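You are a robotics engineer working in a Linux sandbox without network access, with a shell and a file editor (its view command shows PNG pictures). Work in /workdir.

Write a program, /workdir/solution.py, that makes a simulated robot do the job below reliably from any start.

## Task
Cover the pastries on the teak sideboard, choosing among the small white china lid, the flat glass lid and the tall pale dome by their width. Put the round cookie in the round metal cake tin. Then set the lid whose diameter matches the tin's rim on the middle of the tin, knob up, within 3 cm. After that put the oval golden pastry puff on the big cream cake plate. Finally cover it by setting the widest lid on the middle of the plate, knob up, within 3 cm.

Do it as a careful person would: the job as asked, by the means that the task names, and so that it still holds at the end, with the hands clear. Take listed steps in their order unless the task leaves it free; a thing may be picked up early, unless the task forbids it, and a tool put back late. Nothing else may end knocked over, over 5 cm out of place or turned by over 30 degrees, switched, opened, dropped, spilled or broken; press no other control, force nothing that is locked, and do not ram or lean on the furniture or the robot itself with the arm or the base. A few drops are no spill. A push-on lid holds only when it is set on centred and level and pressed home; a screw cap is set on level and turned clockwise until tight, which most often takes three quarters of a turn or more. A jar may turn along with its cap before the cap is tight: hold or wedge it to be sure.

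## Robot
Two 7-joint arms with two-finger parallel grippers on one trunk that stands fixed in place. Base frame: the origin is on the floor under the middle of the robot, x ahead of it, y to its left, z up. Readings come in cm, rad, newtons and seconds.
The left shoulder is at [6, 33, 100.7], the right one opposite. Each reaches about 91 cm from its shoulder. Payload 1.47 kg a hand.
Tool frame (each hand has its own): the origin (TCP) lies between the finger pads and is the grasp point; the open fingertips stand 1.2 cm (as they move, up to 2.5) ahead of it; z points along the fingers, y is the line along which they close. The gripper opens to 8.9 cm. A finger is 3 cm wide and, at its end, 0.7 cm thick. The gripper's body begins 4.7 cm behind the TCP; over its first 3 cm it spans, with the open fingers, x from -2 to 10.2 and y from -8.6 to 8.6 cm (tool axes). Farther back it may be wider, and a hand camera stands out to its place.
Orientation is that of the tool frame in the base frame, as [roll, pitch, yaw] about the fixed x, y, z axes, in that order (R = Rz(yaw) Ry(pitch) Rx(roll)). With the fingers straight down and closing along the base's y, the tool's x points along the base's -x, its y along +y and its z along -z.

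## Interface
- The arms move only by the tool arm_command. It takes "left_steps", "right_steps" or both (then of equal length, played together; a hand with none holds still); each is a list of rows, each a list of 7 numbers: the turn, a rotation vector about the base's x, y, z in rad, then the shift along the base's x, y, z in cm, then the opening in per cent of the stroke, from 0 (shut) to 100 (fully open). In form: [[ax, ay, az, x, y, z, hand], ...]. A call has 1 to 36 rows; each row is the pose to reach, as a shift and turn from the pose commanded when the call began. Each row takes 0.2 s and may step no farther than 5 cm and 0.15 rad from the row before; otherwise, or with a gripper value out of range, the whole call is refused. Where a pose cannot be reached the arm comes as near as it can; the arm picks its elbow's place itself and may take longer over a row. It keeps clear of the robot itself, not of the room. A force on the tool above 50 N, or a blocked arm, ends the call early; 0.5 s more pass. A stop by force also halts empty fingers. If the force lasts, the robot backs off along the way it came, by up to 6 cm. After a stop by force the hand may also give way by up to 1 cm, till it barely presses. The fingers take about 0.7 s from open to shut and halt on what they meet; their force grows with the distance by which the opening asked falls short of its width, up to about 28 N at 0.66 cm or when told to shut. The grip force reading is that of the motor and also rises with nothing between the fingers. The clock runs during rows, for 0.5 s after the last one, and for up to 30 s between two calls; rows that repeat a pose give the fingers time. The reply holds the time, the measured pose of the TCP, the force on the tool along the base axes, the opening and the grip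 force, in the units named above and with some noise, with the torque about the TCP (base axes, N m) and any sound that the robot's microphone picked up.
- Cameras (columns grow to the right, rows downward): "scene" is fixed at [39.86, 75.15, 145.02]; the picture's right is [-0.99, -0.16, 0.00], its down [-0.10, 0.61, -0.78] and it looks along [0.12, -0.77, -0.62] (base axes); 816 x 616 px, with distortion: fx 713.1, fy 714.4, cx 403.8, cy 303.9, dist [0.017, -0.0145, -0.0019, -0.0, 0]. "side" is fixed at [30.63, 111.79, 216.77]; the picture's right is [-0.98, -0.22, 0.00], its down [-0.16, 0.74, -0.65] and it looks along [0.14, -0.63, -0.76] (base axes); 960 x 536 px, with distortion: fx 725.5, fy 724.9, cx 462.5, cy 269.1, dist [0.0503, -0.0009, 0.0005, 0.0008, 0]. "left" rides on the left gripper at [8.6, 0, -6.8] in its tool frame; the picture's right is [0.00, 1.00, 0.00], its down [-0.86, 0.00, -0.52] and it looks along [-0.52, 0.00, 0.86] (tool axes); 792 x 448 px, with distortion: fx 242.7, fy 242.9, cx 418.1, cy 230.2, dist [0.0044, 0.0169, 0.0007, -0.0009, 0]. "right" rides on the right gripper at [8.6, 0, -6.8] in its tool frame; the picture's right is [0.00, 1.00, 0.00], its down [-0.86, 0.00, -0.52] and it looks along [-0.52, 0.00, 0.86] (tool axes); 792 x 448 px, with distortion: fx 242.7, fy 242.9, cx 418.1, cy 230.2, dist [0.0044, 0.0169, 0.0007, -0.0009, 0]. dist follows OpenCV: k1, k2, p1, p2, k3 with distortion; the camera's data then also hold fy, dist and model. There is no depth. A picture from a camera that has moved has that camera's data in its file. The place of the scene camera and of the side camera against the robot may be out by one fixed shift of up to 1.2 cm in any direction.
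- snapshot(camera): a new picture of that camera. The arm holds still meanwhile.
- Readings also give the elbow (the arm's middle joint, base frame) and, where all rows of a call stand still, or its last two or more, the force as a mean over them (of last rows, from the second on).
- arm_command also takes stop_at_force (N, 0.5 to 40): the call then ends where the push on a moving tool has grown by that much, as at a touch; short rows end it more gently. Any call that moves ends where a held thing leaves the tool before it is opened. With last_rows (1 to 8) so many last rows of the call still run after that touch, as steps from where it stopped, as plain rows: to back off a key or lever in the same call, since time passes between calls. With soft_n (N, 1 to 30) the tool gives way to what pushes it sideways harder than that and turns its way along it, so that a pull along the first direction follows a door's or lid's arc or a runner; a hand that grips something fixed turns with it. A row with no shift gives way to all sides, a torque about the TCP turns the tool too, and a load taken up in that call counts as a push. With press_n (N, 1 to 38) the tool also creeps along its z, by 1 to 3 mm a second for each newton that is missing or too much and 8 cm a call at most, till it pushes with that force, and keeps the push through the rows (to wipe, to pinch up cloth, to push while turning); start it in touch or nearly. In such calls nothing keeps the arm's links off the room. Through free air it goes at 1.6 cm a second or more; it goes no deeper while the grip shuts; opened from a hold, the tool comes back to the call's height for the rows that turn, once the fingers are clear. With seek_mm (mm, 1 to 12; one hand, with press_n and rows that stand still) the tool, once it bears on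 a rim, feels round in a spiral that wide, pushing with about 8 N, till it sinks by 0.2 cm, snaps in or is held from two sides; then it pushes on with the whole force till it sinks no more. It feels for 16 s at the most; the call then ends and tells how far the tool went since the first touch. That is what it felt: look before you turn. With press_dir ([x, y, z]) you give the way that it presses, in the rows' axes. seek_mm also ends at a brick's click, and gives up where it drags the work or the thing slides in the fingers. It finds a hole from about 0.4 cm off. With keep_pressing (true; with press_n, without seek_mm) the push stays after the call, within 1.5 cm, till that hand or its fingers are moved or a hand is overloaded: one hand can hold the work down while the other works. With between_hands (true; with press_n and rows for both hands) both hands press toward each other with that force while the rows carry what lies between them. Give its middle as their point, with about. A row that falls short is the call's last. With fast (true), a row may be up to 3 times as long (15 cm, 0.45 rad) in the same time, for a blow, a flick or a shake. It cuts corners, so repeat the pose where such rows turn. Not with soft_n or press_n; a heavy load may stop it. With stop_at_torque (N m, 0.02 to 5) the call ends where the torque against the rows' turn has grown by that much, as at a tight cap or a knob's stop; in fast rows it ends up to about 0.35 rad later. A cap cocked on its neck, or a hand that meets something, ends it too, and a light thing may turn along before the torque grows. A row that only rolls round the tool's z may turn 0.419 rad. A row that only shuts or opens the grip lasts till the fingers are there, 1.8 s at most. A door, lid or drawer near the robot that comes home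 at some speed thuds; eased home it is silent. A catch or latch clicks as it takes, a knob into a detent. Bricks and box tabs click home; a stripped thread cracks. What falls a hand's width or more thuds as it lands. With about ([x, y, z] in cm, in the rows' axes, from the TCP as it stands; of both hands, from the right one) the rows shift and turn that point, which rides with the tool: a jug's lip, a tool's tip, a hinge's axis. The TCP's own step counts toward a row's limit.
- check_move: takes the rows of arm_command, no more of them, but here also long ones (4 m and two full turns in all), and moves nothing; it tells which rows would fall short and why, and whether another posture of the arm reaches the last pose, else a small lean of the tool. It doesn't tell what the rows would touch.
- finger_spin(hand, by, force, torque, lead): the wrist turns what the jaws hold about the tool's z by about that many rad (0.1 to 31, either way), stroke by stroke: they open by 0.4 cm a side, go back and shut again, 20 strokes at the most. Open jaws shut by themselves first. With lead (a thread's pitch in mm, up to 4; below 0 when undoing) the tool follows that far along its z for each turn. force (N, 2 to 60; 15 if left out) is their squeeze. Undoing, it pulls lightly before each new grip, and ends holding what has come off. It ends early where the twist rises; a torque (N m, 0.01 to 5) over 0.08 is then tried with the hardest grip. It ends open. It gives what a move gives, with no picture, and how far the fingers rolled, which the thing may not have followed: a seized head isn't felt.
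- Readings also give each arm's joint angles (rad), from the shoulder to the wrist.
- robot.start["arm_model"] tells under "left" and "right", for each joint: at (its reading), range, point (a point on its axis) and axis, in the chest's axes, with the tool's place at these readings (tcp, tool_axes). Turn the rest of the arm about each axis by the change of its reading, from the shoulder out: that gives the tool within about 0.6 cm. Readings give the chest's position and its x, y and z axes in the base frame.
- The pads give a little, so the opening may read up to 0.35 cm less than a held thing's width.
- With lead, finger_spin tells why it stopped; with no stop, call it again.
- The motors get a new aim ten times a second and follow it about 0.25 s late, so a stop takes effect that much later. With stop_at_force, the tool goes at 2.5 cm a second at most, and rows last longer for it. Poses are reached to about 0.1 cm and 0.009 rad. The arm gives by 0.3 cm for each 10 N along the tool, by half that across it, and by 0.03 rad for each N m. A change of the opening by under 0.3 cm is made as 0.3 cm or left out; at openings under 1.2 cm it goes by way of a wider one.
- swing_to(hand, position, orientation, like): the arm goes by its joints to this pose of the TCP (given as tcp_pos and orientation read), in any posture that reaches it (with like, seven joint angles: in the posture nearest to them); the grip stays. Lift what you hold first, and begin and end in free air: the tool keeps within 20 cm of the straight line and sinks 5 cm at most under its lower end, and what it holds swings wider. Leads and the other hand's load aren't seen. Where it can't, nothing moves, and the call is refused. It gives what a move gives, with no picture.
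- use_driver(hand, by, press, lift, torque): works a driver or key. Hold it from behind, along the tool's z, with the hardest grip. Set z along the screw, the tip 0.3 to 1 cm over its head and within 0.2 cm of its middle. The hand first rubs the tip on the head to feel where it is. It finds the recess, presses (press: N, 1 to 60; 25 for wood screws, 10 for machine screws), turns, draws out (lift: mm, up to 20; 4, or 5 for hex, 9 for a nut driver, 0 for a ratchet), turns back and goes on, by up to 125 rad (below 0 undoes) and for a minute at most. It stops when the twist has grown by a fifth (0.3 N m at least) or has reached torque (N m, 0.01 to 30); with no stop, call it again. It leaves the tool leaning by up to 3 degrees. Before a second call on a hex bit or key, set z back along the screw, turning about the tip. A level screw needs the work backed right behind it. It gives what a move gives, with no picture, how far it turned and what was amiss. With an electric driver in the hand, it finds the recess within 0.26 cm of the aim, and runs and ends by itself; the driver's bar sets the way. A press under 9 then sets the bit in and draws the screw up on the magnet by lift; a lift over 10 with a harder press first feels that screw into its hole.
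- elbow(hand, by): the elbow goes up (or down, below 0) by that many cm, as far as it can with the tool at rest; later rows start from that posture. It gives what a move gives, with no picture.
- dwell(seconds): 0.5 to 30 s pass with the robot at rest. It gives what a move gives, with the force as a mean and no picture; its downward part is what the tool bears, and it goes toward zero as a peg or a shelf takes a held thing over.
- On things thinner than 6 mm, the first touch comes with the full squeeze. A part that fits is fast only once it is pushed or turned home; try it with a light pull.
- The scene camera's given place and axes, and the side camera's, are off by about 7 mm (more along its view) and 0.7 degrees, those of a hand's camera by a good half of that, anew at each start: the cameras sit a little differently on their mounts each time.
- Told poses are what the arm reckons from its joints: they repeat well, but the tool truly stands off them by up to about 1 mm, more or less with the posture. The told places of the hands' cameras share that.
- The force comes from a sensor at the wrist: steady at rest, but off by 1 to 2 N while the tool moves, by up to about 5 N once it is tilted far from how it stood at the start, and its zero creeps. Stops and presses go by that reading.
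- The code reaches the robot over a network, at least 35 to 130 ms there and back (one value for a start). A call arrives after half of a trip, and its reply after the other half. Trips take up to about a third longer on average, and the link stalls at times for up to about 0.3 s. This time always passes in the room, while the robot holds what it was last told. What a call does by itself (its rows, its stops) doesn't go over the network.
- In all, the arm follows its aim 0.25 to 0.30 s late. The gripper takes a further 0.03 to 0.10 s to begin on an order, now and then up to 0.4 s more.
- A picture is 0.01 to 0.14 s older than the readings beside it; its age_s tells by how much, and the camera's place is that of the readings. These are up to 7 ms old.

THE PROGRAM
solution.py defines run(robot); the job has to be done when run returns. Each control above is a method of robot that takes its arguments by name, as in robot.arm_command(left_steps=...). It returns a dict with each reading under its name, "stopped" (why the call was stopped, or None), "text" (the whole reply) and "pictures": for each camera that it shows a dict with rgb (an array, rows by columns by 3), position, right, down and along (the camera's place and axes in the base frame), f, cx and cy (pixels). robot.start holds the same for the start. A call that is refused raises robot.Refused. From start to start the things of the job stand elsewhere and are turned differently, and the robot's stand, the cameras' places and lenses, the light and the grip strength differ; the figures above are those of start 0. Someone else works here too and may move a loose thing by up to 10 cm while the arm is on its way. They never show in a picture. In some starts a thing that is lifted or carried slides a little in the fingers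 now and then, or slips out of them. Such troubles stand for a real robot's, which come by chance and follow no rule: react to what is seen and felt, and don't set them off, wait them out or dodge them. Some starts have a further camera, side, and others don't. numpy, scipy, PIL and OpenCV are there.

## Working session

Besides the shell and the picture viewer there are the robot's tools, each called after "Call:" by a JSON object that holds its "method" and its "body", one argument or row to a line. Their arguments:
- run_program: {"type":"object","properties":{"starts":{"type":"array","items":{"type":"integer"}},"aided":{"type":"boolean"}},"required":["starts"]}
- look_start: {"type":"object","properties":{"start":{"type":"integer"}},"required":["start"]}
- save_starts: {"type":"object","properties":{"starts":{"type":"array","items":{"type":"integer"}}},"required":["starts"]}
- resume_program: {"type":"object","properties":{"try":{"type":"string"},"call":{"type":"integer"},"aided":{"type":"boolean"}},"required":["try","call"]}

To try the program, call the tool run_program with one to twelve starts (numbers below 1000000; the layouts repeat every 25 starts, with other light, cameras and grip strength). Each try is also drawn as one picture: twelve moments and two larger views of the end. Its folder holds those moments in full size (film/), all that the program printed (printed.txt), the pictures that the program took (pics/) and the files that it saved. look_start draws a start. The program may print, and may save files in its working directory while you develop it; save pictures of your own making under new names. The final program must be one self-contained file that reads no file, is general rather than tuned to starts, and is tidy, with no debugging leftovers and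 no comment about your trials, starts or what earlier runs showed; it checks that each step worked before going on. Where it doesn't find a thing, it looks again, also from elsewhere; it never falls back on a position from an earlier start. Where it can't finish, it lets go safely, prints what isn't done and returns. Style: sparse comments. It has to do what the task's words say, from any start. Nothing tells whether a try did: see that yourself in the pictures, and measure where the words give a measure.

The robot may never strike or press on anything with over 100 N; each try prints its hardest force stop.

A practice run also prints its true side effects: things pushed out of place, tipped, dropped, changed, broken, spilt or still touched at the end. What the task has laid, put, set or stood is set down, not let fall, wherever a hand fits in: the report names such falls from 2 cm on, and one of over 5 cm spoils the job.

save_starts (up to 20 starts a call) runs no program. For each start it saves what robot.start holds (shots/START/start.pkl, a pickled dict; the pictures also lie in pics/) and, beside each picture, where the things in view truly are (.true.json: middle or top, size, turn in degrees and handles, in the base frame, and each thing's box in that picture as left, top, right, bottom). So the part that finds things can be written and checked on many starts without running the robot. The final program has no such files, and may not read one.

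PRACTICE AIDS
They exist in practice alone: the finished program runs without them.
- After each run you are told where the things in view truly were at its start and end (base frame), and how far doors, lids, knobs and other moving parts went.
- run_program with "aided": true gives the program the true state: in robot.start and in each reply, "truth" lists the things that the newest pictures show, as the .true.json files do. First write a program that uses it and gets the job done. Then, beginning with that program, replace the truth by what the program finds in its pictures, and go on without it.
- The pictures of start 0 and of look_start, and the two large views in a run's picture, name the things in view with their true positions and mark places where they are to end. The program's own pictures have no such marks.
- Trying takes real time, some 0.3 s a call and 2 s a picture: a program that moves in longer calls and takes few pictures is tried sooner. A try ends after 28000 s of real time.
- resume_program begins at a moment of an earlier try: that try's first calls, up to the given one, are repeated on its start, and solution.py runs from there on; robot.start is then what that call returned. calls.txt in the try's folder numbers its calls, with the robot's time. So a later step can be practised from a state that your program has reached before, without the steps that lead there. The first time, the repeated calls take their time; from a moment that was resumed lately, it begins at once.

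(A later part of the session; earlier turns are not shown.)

```bash
cd /workdir && ls && cat build.sh && wc -l src/* && cat src/a_model.py src/c_motion.py
```

```text
__pycache__
around.sh
ba.pkl
ba1.py
ba2.py
bak
build.sh
camz.py
carve.py
chk.py
chk2.py
chk3.py
ck.sh
ckcmp.py
ckfake.py
ckg.py
cls.py
data.py
dbg.py
dg.sh
ev1.pkl
ev1.py
ev2.py
ev3.py
expc.py
expd.py
fake.py
fin.py
fin2.py
fp.py
fp2.py
fq.sh
kn.py
lib_dev.py
lm.py
lm2.py
m.png
m2.png
mkdrop.py
mont.py
moved.py
ortho.py
ortho2.py
ov.py
parts
pics
pl.py
probe.py
puffm.sh
r1.txt
r2.txt
realmoves.py
replay.py
rm1.py
rm2.py
rp.py
runs
shots
slides.py
slips.py
solution.py
src
start0
sub.py
sv.py
sw10.py
sw11.py
tin1.py
tin2.py
tr.sh
up10.py
upmap.py
v
wb.py
#!/bin/bash
cd /workdir/src; cat a_model.py b_view.py c_motion.py c_sight.py d_job.py > ../solution.py
for p in "$@"; do cat $p.py >> ../solution.py; done
cd ..; python -m py_compile solution.py && wc -l solution.py
  323 src/a_model.py
   71 src/aided.py
   21 src/aided_tail.py
  112 src/b_view.py
  156 src/c_motion.py
  206 src/c_sight.py
  418 src/d_job.py
   65 src/dev.py
   11 src/exp1.py
   42 src/exp2.py
   28 src/exp3.py
   11 src/exp4.py
   18 src/exp5.py
   25 src/exp6.py
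   27 src/exp7.py
   18 src/exp8.py
   24 src/inject.py
    1 src/noside.py
 1577 total
"""Cookie into the tin, the matching lid on the tin, puff onto the plate, the widest lid over it.

Lengths are in cm, in the base frame. A pose is [x, y, z, roll, tilt, heading]: heading is where the
camera's side of the hand faces, tilt swings the fingers from straight down toward that heading.
"""
from dataclasses import dataclass

import cv2
import numpy as np
from scipy.ndimage import maximum_filter1d
from scipy.spatial.transform import Rotation

HANDS = ("left", "right")
STROKE = 8.88
JAW_STEP = 0.35     # the smallest that the jaws make well
TOP = 83.0
UP = np.array([0.0, 0, 1, 0, 0, 0])
CAMERA = np.array([8.6, 0, -6.8])     # in the tool's axes
HOPELESS = 150.0
SEEN = 0.35
SHARES = np.r_[0:9, 8] / 8     # of a carry's way; at its end the hand sinks straight down
MIDDLE = np.array([19, 35, TOP])
HOMES = {"left": np.array([27.0, 35, 113]), "right": np.array([27.0, -35, 113])}

# What the arms keep out of, as spans of depth behind the sideboard's front edge, of distance left of
# the oven's side, and of height.
FURNITURE = np.array([
    [36.9, 55, -60, 150, 87.3, 230],   # blind
    [1, 41, -55, 0.5, 83, 120],        # oven
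    [-2, 3, -55, 6.7, 109, 119],       # its handle and the towel that hangs over it
    [-5, 2.5, -55, 2.7, 103, 119],
    [0.5, 33.5, -55, 2.2, 111, 120.5],
    [12, 33, 77, 90, 83, 95],          # drinking glasses
    [26, 33, 69.5, 77, 83, 95],
    [0, 45, 88, 150, 83, 145],         # covered appliance
])

# Edges to be matched in pictures: both ends, and the way out of the surface that ends there. Those of the
# room are given as above; those of a finger in the tool's axes, from the middle of its pad's tip.
LANDMARKS = {
    "wood": [[1.5, 2, 83, 1.5, 40, 83, -1, 0, 0], [1.5, 45, 83, 1.5, 84, 83, -1, 0, 0],     # front edge
             [3.7, -60, 0, 3.3, 120, 0, -3, 0, 0], [4, -0.5, 83, 20, -0.5, 83, 0, -1, 0]],  # foot, foot of the oven
    "black": [[37.5, 0, 97, 37.3, 0, 110, 1, 0, 0]],                                        # back of the oven
    "pink": [[6, 0.3, 112.7, 31, 0.3, 112.3, 0, 0, -1]],                                    # towel
    "blue": [[12.4, 90.2, 83.2, 4.1, 95.1, 83.2, -0.6, -0.8, 0], [13.5, 90, 85, 15.2, 90, 103, 1, 0, 0]],  # cover
}
FINGER = [[-1.28, -0.04, -3.14, -1.28, -0.04, -0.54, 0, -1, 0], [-0.88, 0.04, -0.04, 1.22, 0.04, -0.04, 0, -1, 0],
          [1.42, 0.15, -0.02, 1.42, 0.55, -0.02, 0, 0, 1], [1.62, 0.7, -0.54, 1.62, 0.7, -1.74, 0, 1, 0]]


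class Stuck(Exception):
    """A step cannot go on as it was planned."""


@dataclass(eq=False)
class Thing:
    name: str
    colour: str
    rings: tuple            # level circles that outline it: (shift along its length, radius, height)
    radius: float
    height: float           # without the knob
    knob: tuple = None      # radius, top
    floor: float = None     # of a vessel
    pinch: tuple = None     # half length and half width of the part to hold, its height, lowest fingertip
    give: float = 0.0       # share of its width by which it yields to a firm hold
    oval: bool = False
    at: np.ndarray = None   # middle of its base
    yaw: float = 0.0
    lean: tuple = (0, 0)    # rotation vector about the middle of its base
    width: float = None     # as measured
    lost: bool = True       # its place is not to be trusted
    fell: bool = False      # it last left the fingers by slipping
    margin: float = 0.0     # least clearance on the way to it; it grows with each bump

    def solids(self):
        x, y, z = self.at
        hollow = 0 if self.floor is None else self.radius - (0.8 if self.height > 3 else 3)
        parts = [[x, y, z + self.height / 2, 0, 0, self.height / 2, self.radius, hollow]]
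        if self.knob:
            parts.append([x, y, z + self.knob[1] / 2, 0, 0, self.knob[1] / 2, self.knob[0], 0])
        return parts

    def flat(self):
        """Whether it can be held only by fingertips that rest on the top."""
        return self.pinch[3] == 0

    def tumbled(self):
        """Whether it is a lid that may lie anyhow."""
        return bool(self.fell and self.knob)

    def state(self):
        return np.array([*self.at, self.yaw, *self.lean, 1])

    def settle(self, state):
        self.at, self.yaw, self.lean, self.lost = state[:3], state[3], tuple(state[4:6]), False

    def seat(self, thing):
        """Where another thing's base lies once it is in or on the middle of this one."""
        return self.at + [0, 0, self.floor if self.floor and thing.radius < self.radius - 1.5 else self.height]

    def leeway(self):
        """How far off a vessel's middle it may be set on purpose."""
        return 1.2 if self.knob else 2.5

    def span(self, heading):
        """Width between fingers that close across this heading."""
        skew = heading - self.yaw
        return 2 * np.hypot(self.pinch[0] * np.sin(skew), self.pinch[1] * np.cos(skew))

    def opening(self, heading):
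        return np.minimum(self.span(heading) + (2.4 if self.knob else 1.6), STROKE)


def known_things():
    puff = ((0, 2.08, 1.38), (1.2, 1.95, 1.38), (-1.2, 1.95, 1.38), (2.2, 1.48, 1.38), (-2.2, 1.48, 1.38),
            (1, 1.58, 2.1), (-1, 1.58, 2.1), (1, 1.58, 0.4), (-1, 1.58, 0.4))
    dome = ((0, 10.4, 0), (0, 10.22, 4), (0, 9.92, 8), (0, 8.45, 10.5))
    return (
        Thing("cookie", "golden", ((0, 2.45, 0.22), (0, 2.03, 0.9)), 2.5, 0.9, pinch=(2.45, 2.45, 0.13, 0), give=0.01),
        Thing("puff", "golden", puff, 3.4, 2.5, pinch=(3.4, 1.9, 1.25, 0.2), give=0.085, oval=True),
        Thing("tin", "grey", ((0, 9.03, 5.9),), 9.0, 6, floor=0.3),
        Thing("plate", "pale", ((0, 13.9, 1.4),), 13.0, 1.8, floor=1.1),
        Thing("china lid", "pale", ((0, 4.15, 0.25),), 4.05, 1.5, knob=(0.9, 3), pinch=(0.9, 0.9, 2.5, 1.5)),
        Thing("glass lid", "grey", ((0, 9.3, 0.35),), 8.9, 0.6, knob=(1.75, 4.4), pinch=(1.75, 1.75, 3.85, 2.55)),
        Thing("dome", "pale", dome, 10.3, 10.6, knob=(1.2, 13.1), pinch=(1.2, 1.2, 12.4, 10.95)),
    )


def wrap(angle):
    return (angle + np.pi) % (2 * np.pi) - np.pi


def bundle(*parts):
    return np.stack(np.broadcast_arrays(*parts), -1).astype(float)


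def tool_axes(pose):
    (cr, ct, ch), (sr, st, sh) = (np.moveaxis(f(pose[..., 3:]), -1, 0) for f in (np.cos, np.sin))
    x, y, z = bundle(ct * ch, ct * sh, st), bundle(sh, -ch, 0), bundle(st * ch, st * sh, -ct)
    cr, sr = cr[..., None], sr[..., None]
    return np.stack([x, cr * y + sr * z, cr * z - sr * y], -1)


def eye_of(pose):
    return pose[..., :3] + tool_axes(pose) @ CAMERA


def fingertip(gap):
    """How far the fingertips stand ahead of the TCP."""
    return np.sqrt(5.5 ** 2 - (gap / 2 - 0.89) ** 2) - 3


def grip_pose(thing, base, roll, tilt, heading, span, shy):
    """Pose that holds a thing, `span` wide, with its base at `base`: in the middle of the slanted pads or, if shy, at their tips."""
    pose = bundle(0, 0, 0, roll, tilt, heading)
    x, y, z = np.moveaxis(tool_axes(pose), -1, 0)
    level, lowest = thing.pinch[2:]
    depth, slope = level - lowest, np.tan(np.abs(tilt) + 1e-6)
    half = np.minimum(depth / slope + depth * slope, 3 / np.cos(tilt)) / 2
    from_corner = half - depth * slope + shy * (half - 0.45)
    ahead = np.sign(tilt) * (1.5 * np.cos(tilt) - from_corner)
    rise = 1.5 * np.abs(x[..., 2]) + (span / 2 + 0.7) * np.abs(y[..., 2]) - depth
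    tips, across = bundle(ahead * np.cos(heading), ahead * np.sin(heading), rise), bundle(np.sin(heading), -np.cos(heading), 0)
    tips -= across * ((tips * y).sum(-1) / (across * y).sum(-1))[..., None]
    pose[..., :3] = base + [0, 0, level] + tips - z * fingertip(np.asarray(span))[..., None]
    return pose


def tipping(lean):
    lean = np.asarray(lean, float)
    return Rotation.from_rotvec(bundle(lean[..., 0], lean[..., 1], 0)).as_matrix()


def tipped(pose, about, lean):
    turn = tipping(lean)
    x, y, _ = np.moveaxis(turn @ tool_axes(pose), -1, 0)
    tilt, heading = np.arcsin(x[..., 2]), pose[..., 5] + wrap(np.arctan2(x[..., 1], x[..., 0]) - pose[..., 5])
    roll = np.arcsin(np.clip(-y[..., 2] / np.cos(tilt), -1, 1))
    return np.concatenate([about + (pose[..., :3] - about) @ turn.T, bundle(roll, tilt, heading)], -1)


def backed_off(pose, back, up):
    return pose + up * UP - back * np.concatenate([tool_axes(pose)[..., 2], 0 * pose[..., :3]], -1)


def between(keys, stride, turn):
    """Evenly spaced poses from each key pose [..., key, pose] to the next, without the first."""
    legs = []
    for a, b in zip(np.moveaxis(keys, -2, 0), np.moveaxis(keys, -2, 0)[1:]):
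        shift, swing = np.linalg.norm((b - a)[..., :3], axis=-1), np.linalg.norm((b - a)[..., 3:], axis=-1)
        count = max(1, int(np.ceil(max(shift.max() / stride, swing.max() / turn))))
        legs += [a + (b - a) * step / count for step in range(1, count + 1)]
    return np.stack(legs, -2)


def search(cost, low, high, usual=np.nan, size=128, rounds=4):
    """Minimise a batched cost over a box, sampling first near the usual values and then round the best trials."""
    rng = np.random.default_rng(0)
    low, high = np.array(low, float), np.array(high, float)
    trials = rng.uniform(low, high, (2 * size, len(low)))
    trials += np.nan_to_num(usual - trials) * np.linspace(1, 0, 2 * size)[:, None] ** 0.5
    for shrink in 7 * 1.7 ** np.arange(rounds):
        costs = cost(trials)
        best = trials[np.argsort(costs)[:size // 8]]
        noise = rng.normal(size=(size, len(low))) * (high - low) / shrink * (rng.random((size, len(low))) < 0.6)
        parents = (len(best) * rng.random(size) ** 2).astype(int)
        trials = np.r_[best[:4], np.clip(best[parents] + noise, low, high)]
    return best[0], costs.min()


def peaks(trials, costs, count, apart):
    """The best trials that lie well apart from each other."""
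    found = []
    while len(found) < count and np.isfinite(costs).any():
        found.append(trials[costs.argmin()])
        costs = np.where(np.linalg.norm((trials - found[-1])[:, :len(apart)] / apart, axis=1) < 1, np.inf, costs)
    return found


class Room:
    """The sideboard's frame. Solids are [x, y, z, half depth, half length, half height, radius, hollow]."""

    def __init__(self, x, y, heading):
        self.corner, self.heading = np.array([x, y, 0.0]), heading
        self.turn = Rotation.from_euler("z", heading).as_matrix()
        middle, half = (FURNITURE[:, 1::2] + FURNITURE[:, ::2]) / 2, (FURNITURE[:, 1::2] - FURNITURE[:, ::2]) / 2
        self.furniture = np.c_[self.to_base(middle), half, np.zeros((len(half), 2))]

    def to_base(self, points):
        return np.asarray(points, float) @ self.turn.T + self.corner

    def from_base(self, points):
        return (points - self.corner) @ self.turn

    def gaps(self, points, solids):
        """Level and upright distances of the points from each solid in turn."""
        u, v, w = np.moveaxis(self.from_base(points), -1, 0).astype(np.float32, order="C")
        for x, y, z, depth, length, height, radius, hollow in np.c_[self.from_base(solids[:, :3]), solids[:, 3:]].tolist():
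            if radius:
                away = np.sqrt((u - x) ** 2 + (v - y) ** 2)
                level = np.maximum(away - radius, hollow - away) if hollow else away - radius
            else:
                level = outside(np.abs(u - x) - depth, np.abs(v - y) - length)
            yield level, np.abs(w - z) - height


def outside(a, b):
    return np.sqrt(np.maximum(a, 0) ** 2 + np.maximum(b, 0) ** 2) + np.minimum(np.maximum(a, b), 0)


class Arm:
    """Kinematics of one arm, for batches of joint angles, and its bulk as spheres."""

    def __init__(self, start, hand):
        model, chest = start["arm_model"][hand], np.array(start["chest axes"]).T
        self.side = 1 if hand == "left" else -1
        self.rest, self.limits = np.array(model["at"]), np.array(model["range"]) + [0.08, -0.08]
        self.limits[3] = 0.38, 2.6     # the elbow, from stretched to as far folded as it is driven
        self.points = np.array(model["point"]) @ chest.T + start["chest position"]
        self.axes = np.array(model["axis"]) @ chest.T
        self.axes /= np.linalg.norm(self.axes, axis=1, keepdims=True)
        self.tcp = chest @ model["tcp"] + start["chest position"]
        self.tool = Rotation.from_matrix(chest @ np.array(model["tool_axes"]).T).as_matrix()
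        self.reach = sum(np.linalg.norm(np.diff(self.points[[0, 3, 5]], axis=0), axis=1))
        self.skews = np.array([np.cross(np.eye(3), axis) for axis in self.axes])

    def forward(self, joints):
        """TCP, tool axes, and a point and the axis of each joint."""
        angle = (joints - self.rest)[..., None, None]
        turns = np.eye(3) + np.sin(angle) * self.skews + (1 - np.cos(angle)) * (self.skews @ self.skews)
        for j in range(1, 7):
            turns[:, j] = turns[:, j - 1] @ turns[:, j]
        links = np.einsum("njab,jb->nja", turns, np.diff(np.r_[self.points, [self.tcp]], axis=0))
        ends = self.points[0] + np.cumsum(links, 1)
        return ends[:, 6], turns[:, 6] @ self.tool, ends - links, np.einsum("njab,jb->nja", turns, self.axes)

    def follow(self, joints, poses):
        """Track paths [path, step, pose] by least joint motion, as the arm does; gives frames and misses."""
        joints = np.tile(joints, (len(poses), 1))
        frame, frames, misses = self.forward(joints), [], []
        for place, aim in zip(poses[..., :3].swapaxes(0, 1), tool_axes(poses).swapaxes(0, 1)):
            for tries in range(5):
                twist = aim @ frame[1].swapaxes(1, 2)
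                error = np.c_[place - frame[0], 12.5 * (twist - twist.swapaxes(1, 2))[:, [2, 0, 1], [1, 2, 0]]]
                miss = np.linalg.norm(error, axis=1)
                busy = (miss > 0.05) & (miss < (np.inf if tries < 2 else 3))
                if tries == 4 or not busy.any():
                    break
                tcp, _, points, axes = (part[busy] for part in frame)
                jacobian = np.concatenate([np.cross(axes, tcp[:, None] - points), 25 * axes], 2)
                normal = jacobian.swapaxes(1, 2) @ jacobian + (0.5 + 3 * miss[busy, None, None]) * np.eye(6)
                change = (jacobian @ np.linalg.solve(normal, error[busy, :, None]))[..., 0]
                change /= np.maximum(1, np.abs(change).max(1, keepdims=True) / 0.4)
                joints[busy] = np.clip(joints[busy] + change, *self.limits.T)
                for part, new in zip(frame, self.forward(joints[busy])):
                    part[busy] = new
            frames.append([part.copy() for part in frame])
            misses.append(miss)
        return [np.stack(part, 1) for part in zip(*frames)], np.stack(misses, 1)

    def spheres(self, frame, gap):
        """Middles [..., sphere, xyz] and radii of spheres that cover the fingers, hand and links."""
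        tcp, tool, points, axes = frame
        half, tip = np.asarray(gap, float) / 2, fingertip(gap)
        hand = [(x, side * y, z, r) for side in (-1, 1) for x, y, z, r in (
            (1.05, half + 0.3, tip - 0.25, 0.6), (-1.05, half + 0.3, tip - 0.25, 0.6),
            (0.6, half + 0.5, tip - 2.3, 0.9), (-0.6, half + 0.5, tip - 2.3, 0.9), (0, half + 0.9, tip - 4, 1.4),
            (0, half + 2.5, tip - 6.1, 1.7), (0, half / 2 + 3, tip / 2 - 7.5, 1.6), (0, 3, -7.8, 2.6),
            (0, 2, -10.5, 3.7), (-4.6, 1.2, -10.5, 1.9))]
        hand += [(8.9, 0, -7.5, 2), (6, 0, -9.3, 1.2), (-3.6, 0, -13, 2.8)]
        hand += [(0, 0, -back, 4.3) for back in (14, 18, 22, 26)]
        local = np.stack([bundle(x, y, z + 0 * half) for x, y, z, _ in hand], -2)
        elbow, fore, wrist = points[..., 3, :], points[..., 4, :], points[..., 5, :]
        along = axes[..., 4, :] * np.sign(((elbow - fore) * axes[..., 4, :]).sum(-1, keepdims=True))
        bulge = 7 * self.side * axes[..., 5, :]
        links = [(wrist + share * bulge, 4.7) for share in (-0.4, 0.3, 1)]
        links += [(fore + back * along + share * bulge, 4.7) for back, share in
                  ((5, 0.95), (10, 0.6), (14, 0.25), (18, 0), (23, 0), (28, 0))]
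        links += [(elbow + shift * axes[..., 3, :], 6) for shift in (-6, 0, 6)]
        links += [(points[..., 0, :] * (1 - share) + points[..., 2, :] * share, 6) for share in (0, 0.35, 0.7)]
        middles = np.concatenate([tcp[..., None, :] + local @ tool.swapaxes(-1, -2),
                                  np.stack([middle for middle, _ in links], -2)], -2)
        return middles, np.array([part[-1] for part in hand + links])


class Body:
    """The robot's readings, and moves that keep clear of the room."""

    def __init__(self, robot):
        self.robot, self.reading = robot, robot.start
        self.arms = {hand: Arm(robot.start, hand) for hand in HANDS}
        self.asked = {hand: min(self.gap(hand), STROKE) for hand in HANDS}
        self.things = known_things()
        self.room, self.hand = None, "left"

    def gap(self, hand):
        return self.reading[hand + "_finger_gap"]

    def squeeze(self, hand):
        return self.reading[hand + "_finger_force"]

    def joints(self, hand):
        return np.array(self.reading[hand + "_joint angles"])

    def bearing(self, hand, point):
        """Direction of a point from the shoulder: the heading at which the wrist is in mid range."""
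        x, y = point[:2] - self.arms[hand].points[0, :2]
        return np.arctan2(y, x)

    def pose(self, hand):
        """The measured pose, its heading counted the way round that the wrist is wound."""
        tcp, (roll, pitch, yaw) = np.array(self.reading[hand + "_tcp_pos"]), self.reading[hand + "_orientation"]
        wound = self.bearing(hand, tcp) + self.arms[hand].side * self.joints(hand)[6]
        return np.array([*tcp, wrap(roll - np.pi), -pitch, wound + wrap(yaw - wound)])

    def bulk(self, hand):
        middles, radii = self.arms[hand].spheres(self.arms[hand].forward(self.joints(hand)[None]), self.gap(hand))
        return middles[0], radii

    def solids(self, but=None):
        parts = [part for thing in self.things if thing.at is not None and thing is not but for part in thing.solids()]
        return np.r_[self.room.furniture, np.reshape(parts, (-1, 8))]

    def parked(self, hand):
        """Solids that stand for an arm when it is parked."""
        x, y, _ = HOMES[hand]
        return np.array([[x, y, 126, 0, 0, 16, 8, 0], [5, 1.1 * y, 118, 0, 0, 24, 14, 0]])

    def send(self, hand, rows, **guard):
        openings = np.full(len(rows), 100 * np.clip(self.asked[hand] / STROKE, 0, 1))
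        self.reading = self.robot.arm_command(**{hand + "_steps": np.c_[rows, openings].tolist()}, **guard)
        return self.reading["stopped"]

    def set_gap(self, hand, gap):
        self.asked[hand] = float(gap)
        self.send(hand, np.zeros((1, 6)))

    def move(self, hand, keys, stride=3.5, **guard):
        """Go through the key poses; gives the reason if the arm stopped early."""
        here = self.pose(hand)
        poses = between(np.vstack([here, keys]), stride, 0.13)
        most = 36 if np.ptp(poses[:, 5]) < 2 else 22     # rows a call, which must turn by less than half a circle
        for part in np.array_split(poses, -(-len(poses) // most)):
            turns = Rotation.from_matrix(tool_axes(part) @ tool_axes(here).T).as_rotvec()
            stopped = self.send(hand, np.c_[turns, part[:, :3] - here[:3]], **guard)
            here = self.pose(hand)
            if stopped:
                return stopped
            if np.abs((here - part[-1]) * [1, 1, 1, 10, 10, 10]).max() > 0.8:
                return "the arm fell short"
        return None

    def nearest(self, hand, way):
        return np.linalg.norm(way - self.pose(hand), axis=1).argmin()

    def go(self, hand, keys):
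        """Move through free air; if the arm is stopped, it goes back a little the way it came."""
        way = np.vstack([self.pose(hand), between(np.vstack([self.pose(hand), keys]), 3.5, 0.13)])
        stopped = self.move(hand, keys)
        if stopped:
            self.move(hand, way[self.nearest(hand, way)::-1][:4])
            raise Stuck(stopped)

    def strain(self, hand, keys, gap, solids, lead_in=False, margin=0):
        """Cost of leading the hand through key poses [path, key, pose]: closeness to solids and lack of reach.

        The shoulder's dead point is avoided too, since the elbow may leave it to either side.
        """
        arm, keys = self.arms[hand], np.concatenate([np.tile(self.pose(hand), (len(keys), 1, 1)), keys], 1)
        skip = between(keys[:, :2], 9, 0.5).shape[1] - 1 if lead_in else 0
        frames, misses = arm.follow(self.joints(hand), between(keys, 9, 0.5))
        middles, radii = arm.spheres([part[:, skip:] for part in frames], np.reshape(gap, (-1, 1)))
        clear = np.stack([(outside(*gaps) - radii.astype(np.float32)).min(-1) for gaps in self.room.gaps(middles, solids)], -1)
        close = np.maximum(0, 3.5 - clear) ** 2
        spare = arm.reach - np.linalg.norm(frames[2][:, skip:, 5] - arm.points[0], axis=-1).max(1)
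        axes = np.moveaxis(frames[3], 2, 0)
        dead = np.sqrt(np.abs(1 - (axes[0] * axes[2]).sum(-1) ** 2) + (axes[1] * axes[3]).sum(-1) ** 2).min(1)
        return (close.max(1).sum(1) + 2 * close.mean(1).sum(1) + 200 * np.maximum(0, margin - clear.min((1, 2)))
                + 600 * np.maximum(0, 0.5 - dead) ** 2 + 10 * np.maximum(0, 1.5 - spare) ** 2
                + 400 * np.maximum(0, misses[:, skip:].max(1) - 0.1) + 3 * misses.max(1))

    def travel(self, hand, goal, but=None):
        """Take the empty hand to a pose by the clearest way with two turning points."""
        here, (middles, radii) = self.pose(hand), self.bulk(other(hand))
        keep = radii > 1.9
        solids = np.r_[self.solids(but), np.c_[middles, 0 * middles[:, :2], radii + 1, radii + 1, 0 * radii][keep][::2]]

        def keys(trials):
            shares = np.array([[1 / 3], [2 / 3]])
            vias = here + shares * (goal - here) + trials.reshape(-1, 2, 6)
            vias[..., 2] = np.maximum(vias[..., 2], TOP + 10)
            return np.concatenate([vias, np.tile(goal, (len(trials), 1, 1))], 1)

        def cost(trials):
            legs = np.diff(keys(trials), axis=1, prepend=np.tile(here, (len(trials), 1, 1)))
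            rows = np.maximum(np.linalg.norm(legs[..., :3], axis=-1) / 3.5, np.linalg.norm(legs[..., 3:], axis=-1) / 0.13)
            return self.strain(hand, keys(trials), self.gap(hand), solids) + 0.3 * rows.sum(1)

        reach = np.tile([14, 14, 12, 0.1, 0.5, 0.6], 2)
        best, value = search(cost, -reach, reach, usual=0, size=64)
        if value > 2 * HOPELESS:
            raise Stuck(f"no clear way for the {hand} hand")
        self.go(hand, keys(best[None])[0])

    def park(self, hand):
        """Draw a hand back beside its shoulder, out of the other's way."""
        home, here = HOMES[hand], self.pose(hand)
        if np.linalg.norm(here[:3] - home) < 12:
            return

        def cost(trials):
            effort = np.linalg.norm(trials[:, :3] - home, axis=1) + 3 * np.abs(trials[:, 3:] - here[3:]).sum(1)
            return self.strain(hand, trials[:, None], self.gap(hand), self.solids(), lead_in=True) + effort

        self.travel(hand, search(cost, [*home - 6, 0, -0.2, -2.8], [*home + 6, 0, 0.5, 2.8], size=48)[0])

    def take_up(self, hand):
        self.park(other(hand))
        self.hand = hand

    def watch(self, point, height):
        """Bring a hand camera to look down on a point from about this height, its picture lying along the sideboard."""
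        def cost(hand, trials):
            tool, solids = tool_axes(trials), np.r_[self.solids(), self.parked(other(hand))]
            ray = point - eye_of(trials)
            aim = (ray * (tool @ [-0.28, 0, 0.96])).sum(1) / np.linalg.norm(ray, axis=1)
            view = 600 * (1 - aim) + 25 * (ray[:, :2] ** 2).sum(1) / height ** 2 + 0.2 * (ray[:, 2] + height) ** 2
            return (self.strain(hand, trials[:, None], self.gap(hand), solids, lead_in=True) + view
                    + 12 * (trials[:, 5] - self.room.heading) ** 2)

        low, high = [*point + [-35, -25, height - 22], 0, 0, -2.5], [*point + [5, 25, height], 0, 0.9, 2.5]
        plans = {hand: search(lambda trials: cost(hand, trials), low, high, size=64, rounds=6) for hand in HANDS}
        hand = min(HANDS, key=lambda hand: plans[hand][1] + 25 * (hand != self.hand))
        self.take_up(hand)
        self.travel(hand, plans[hand][0])


def other(hand):
    return HANDS[hand == "left"]
```

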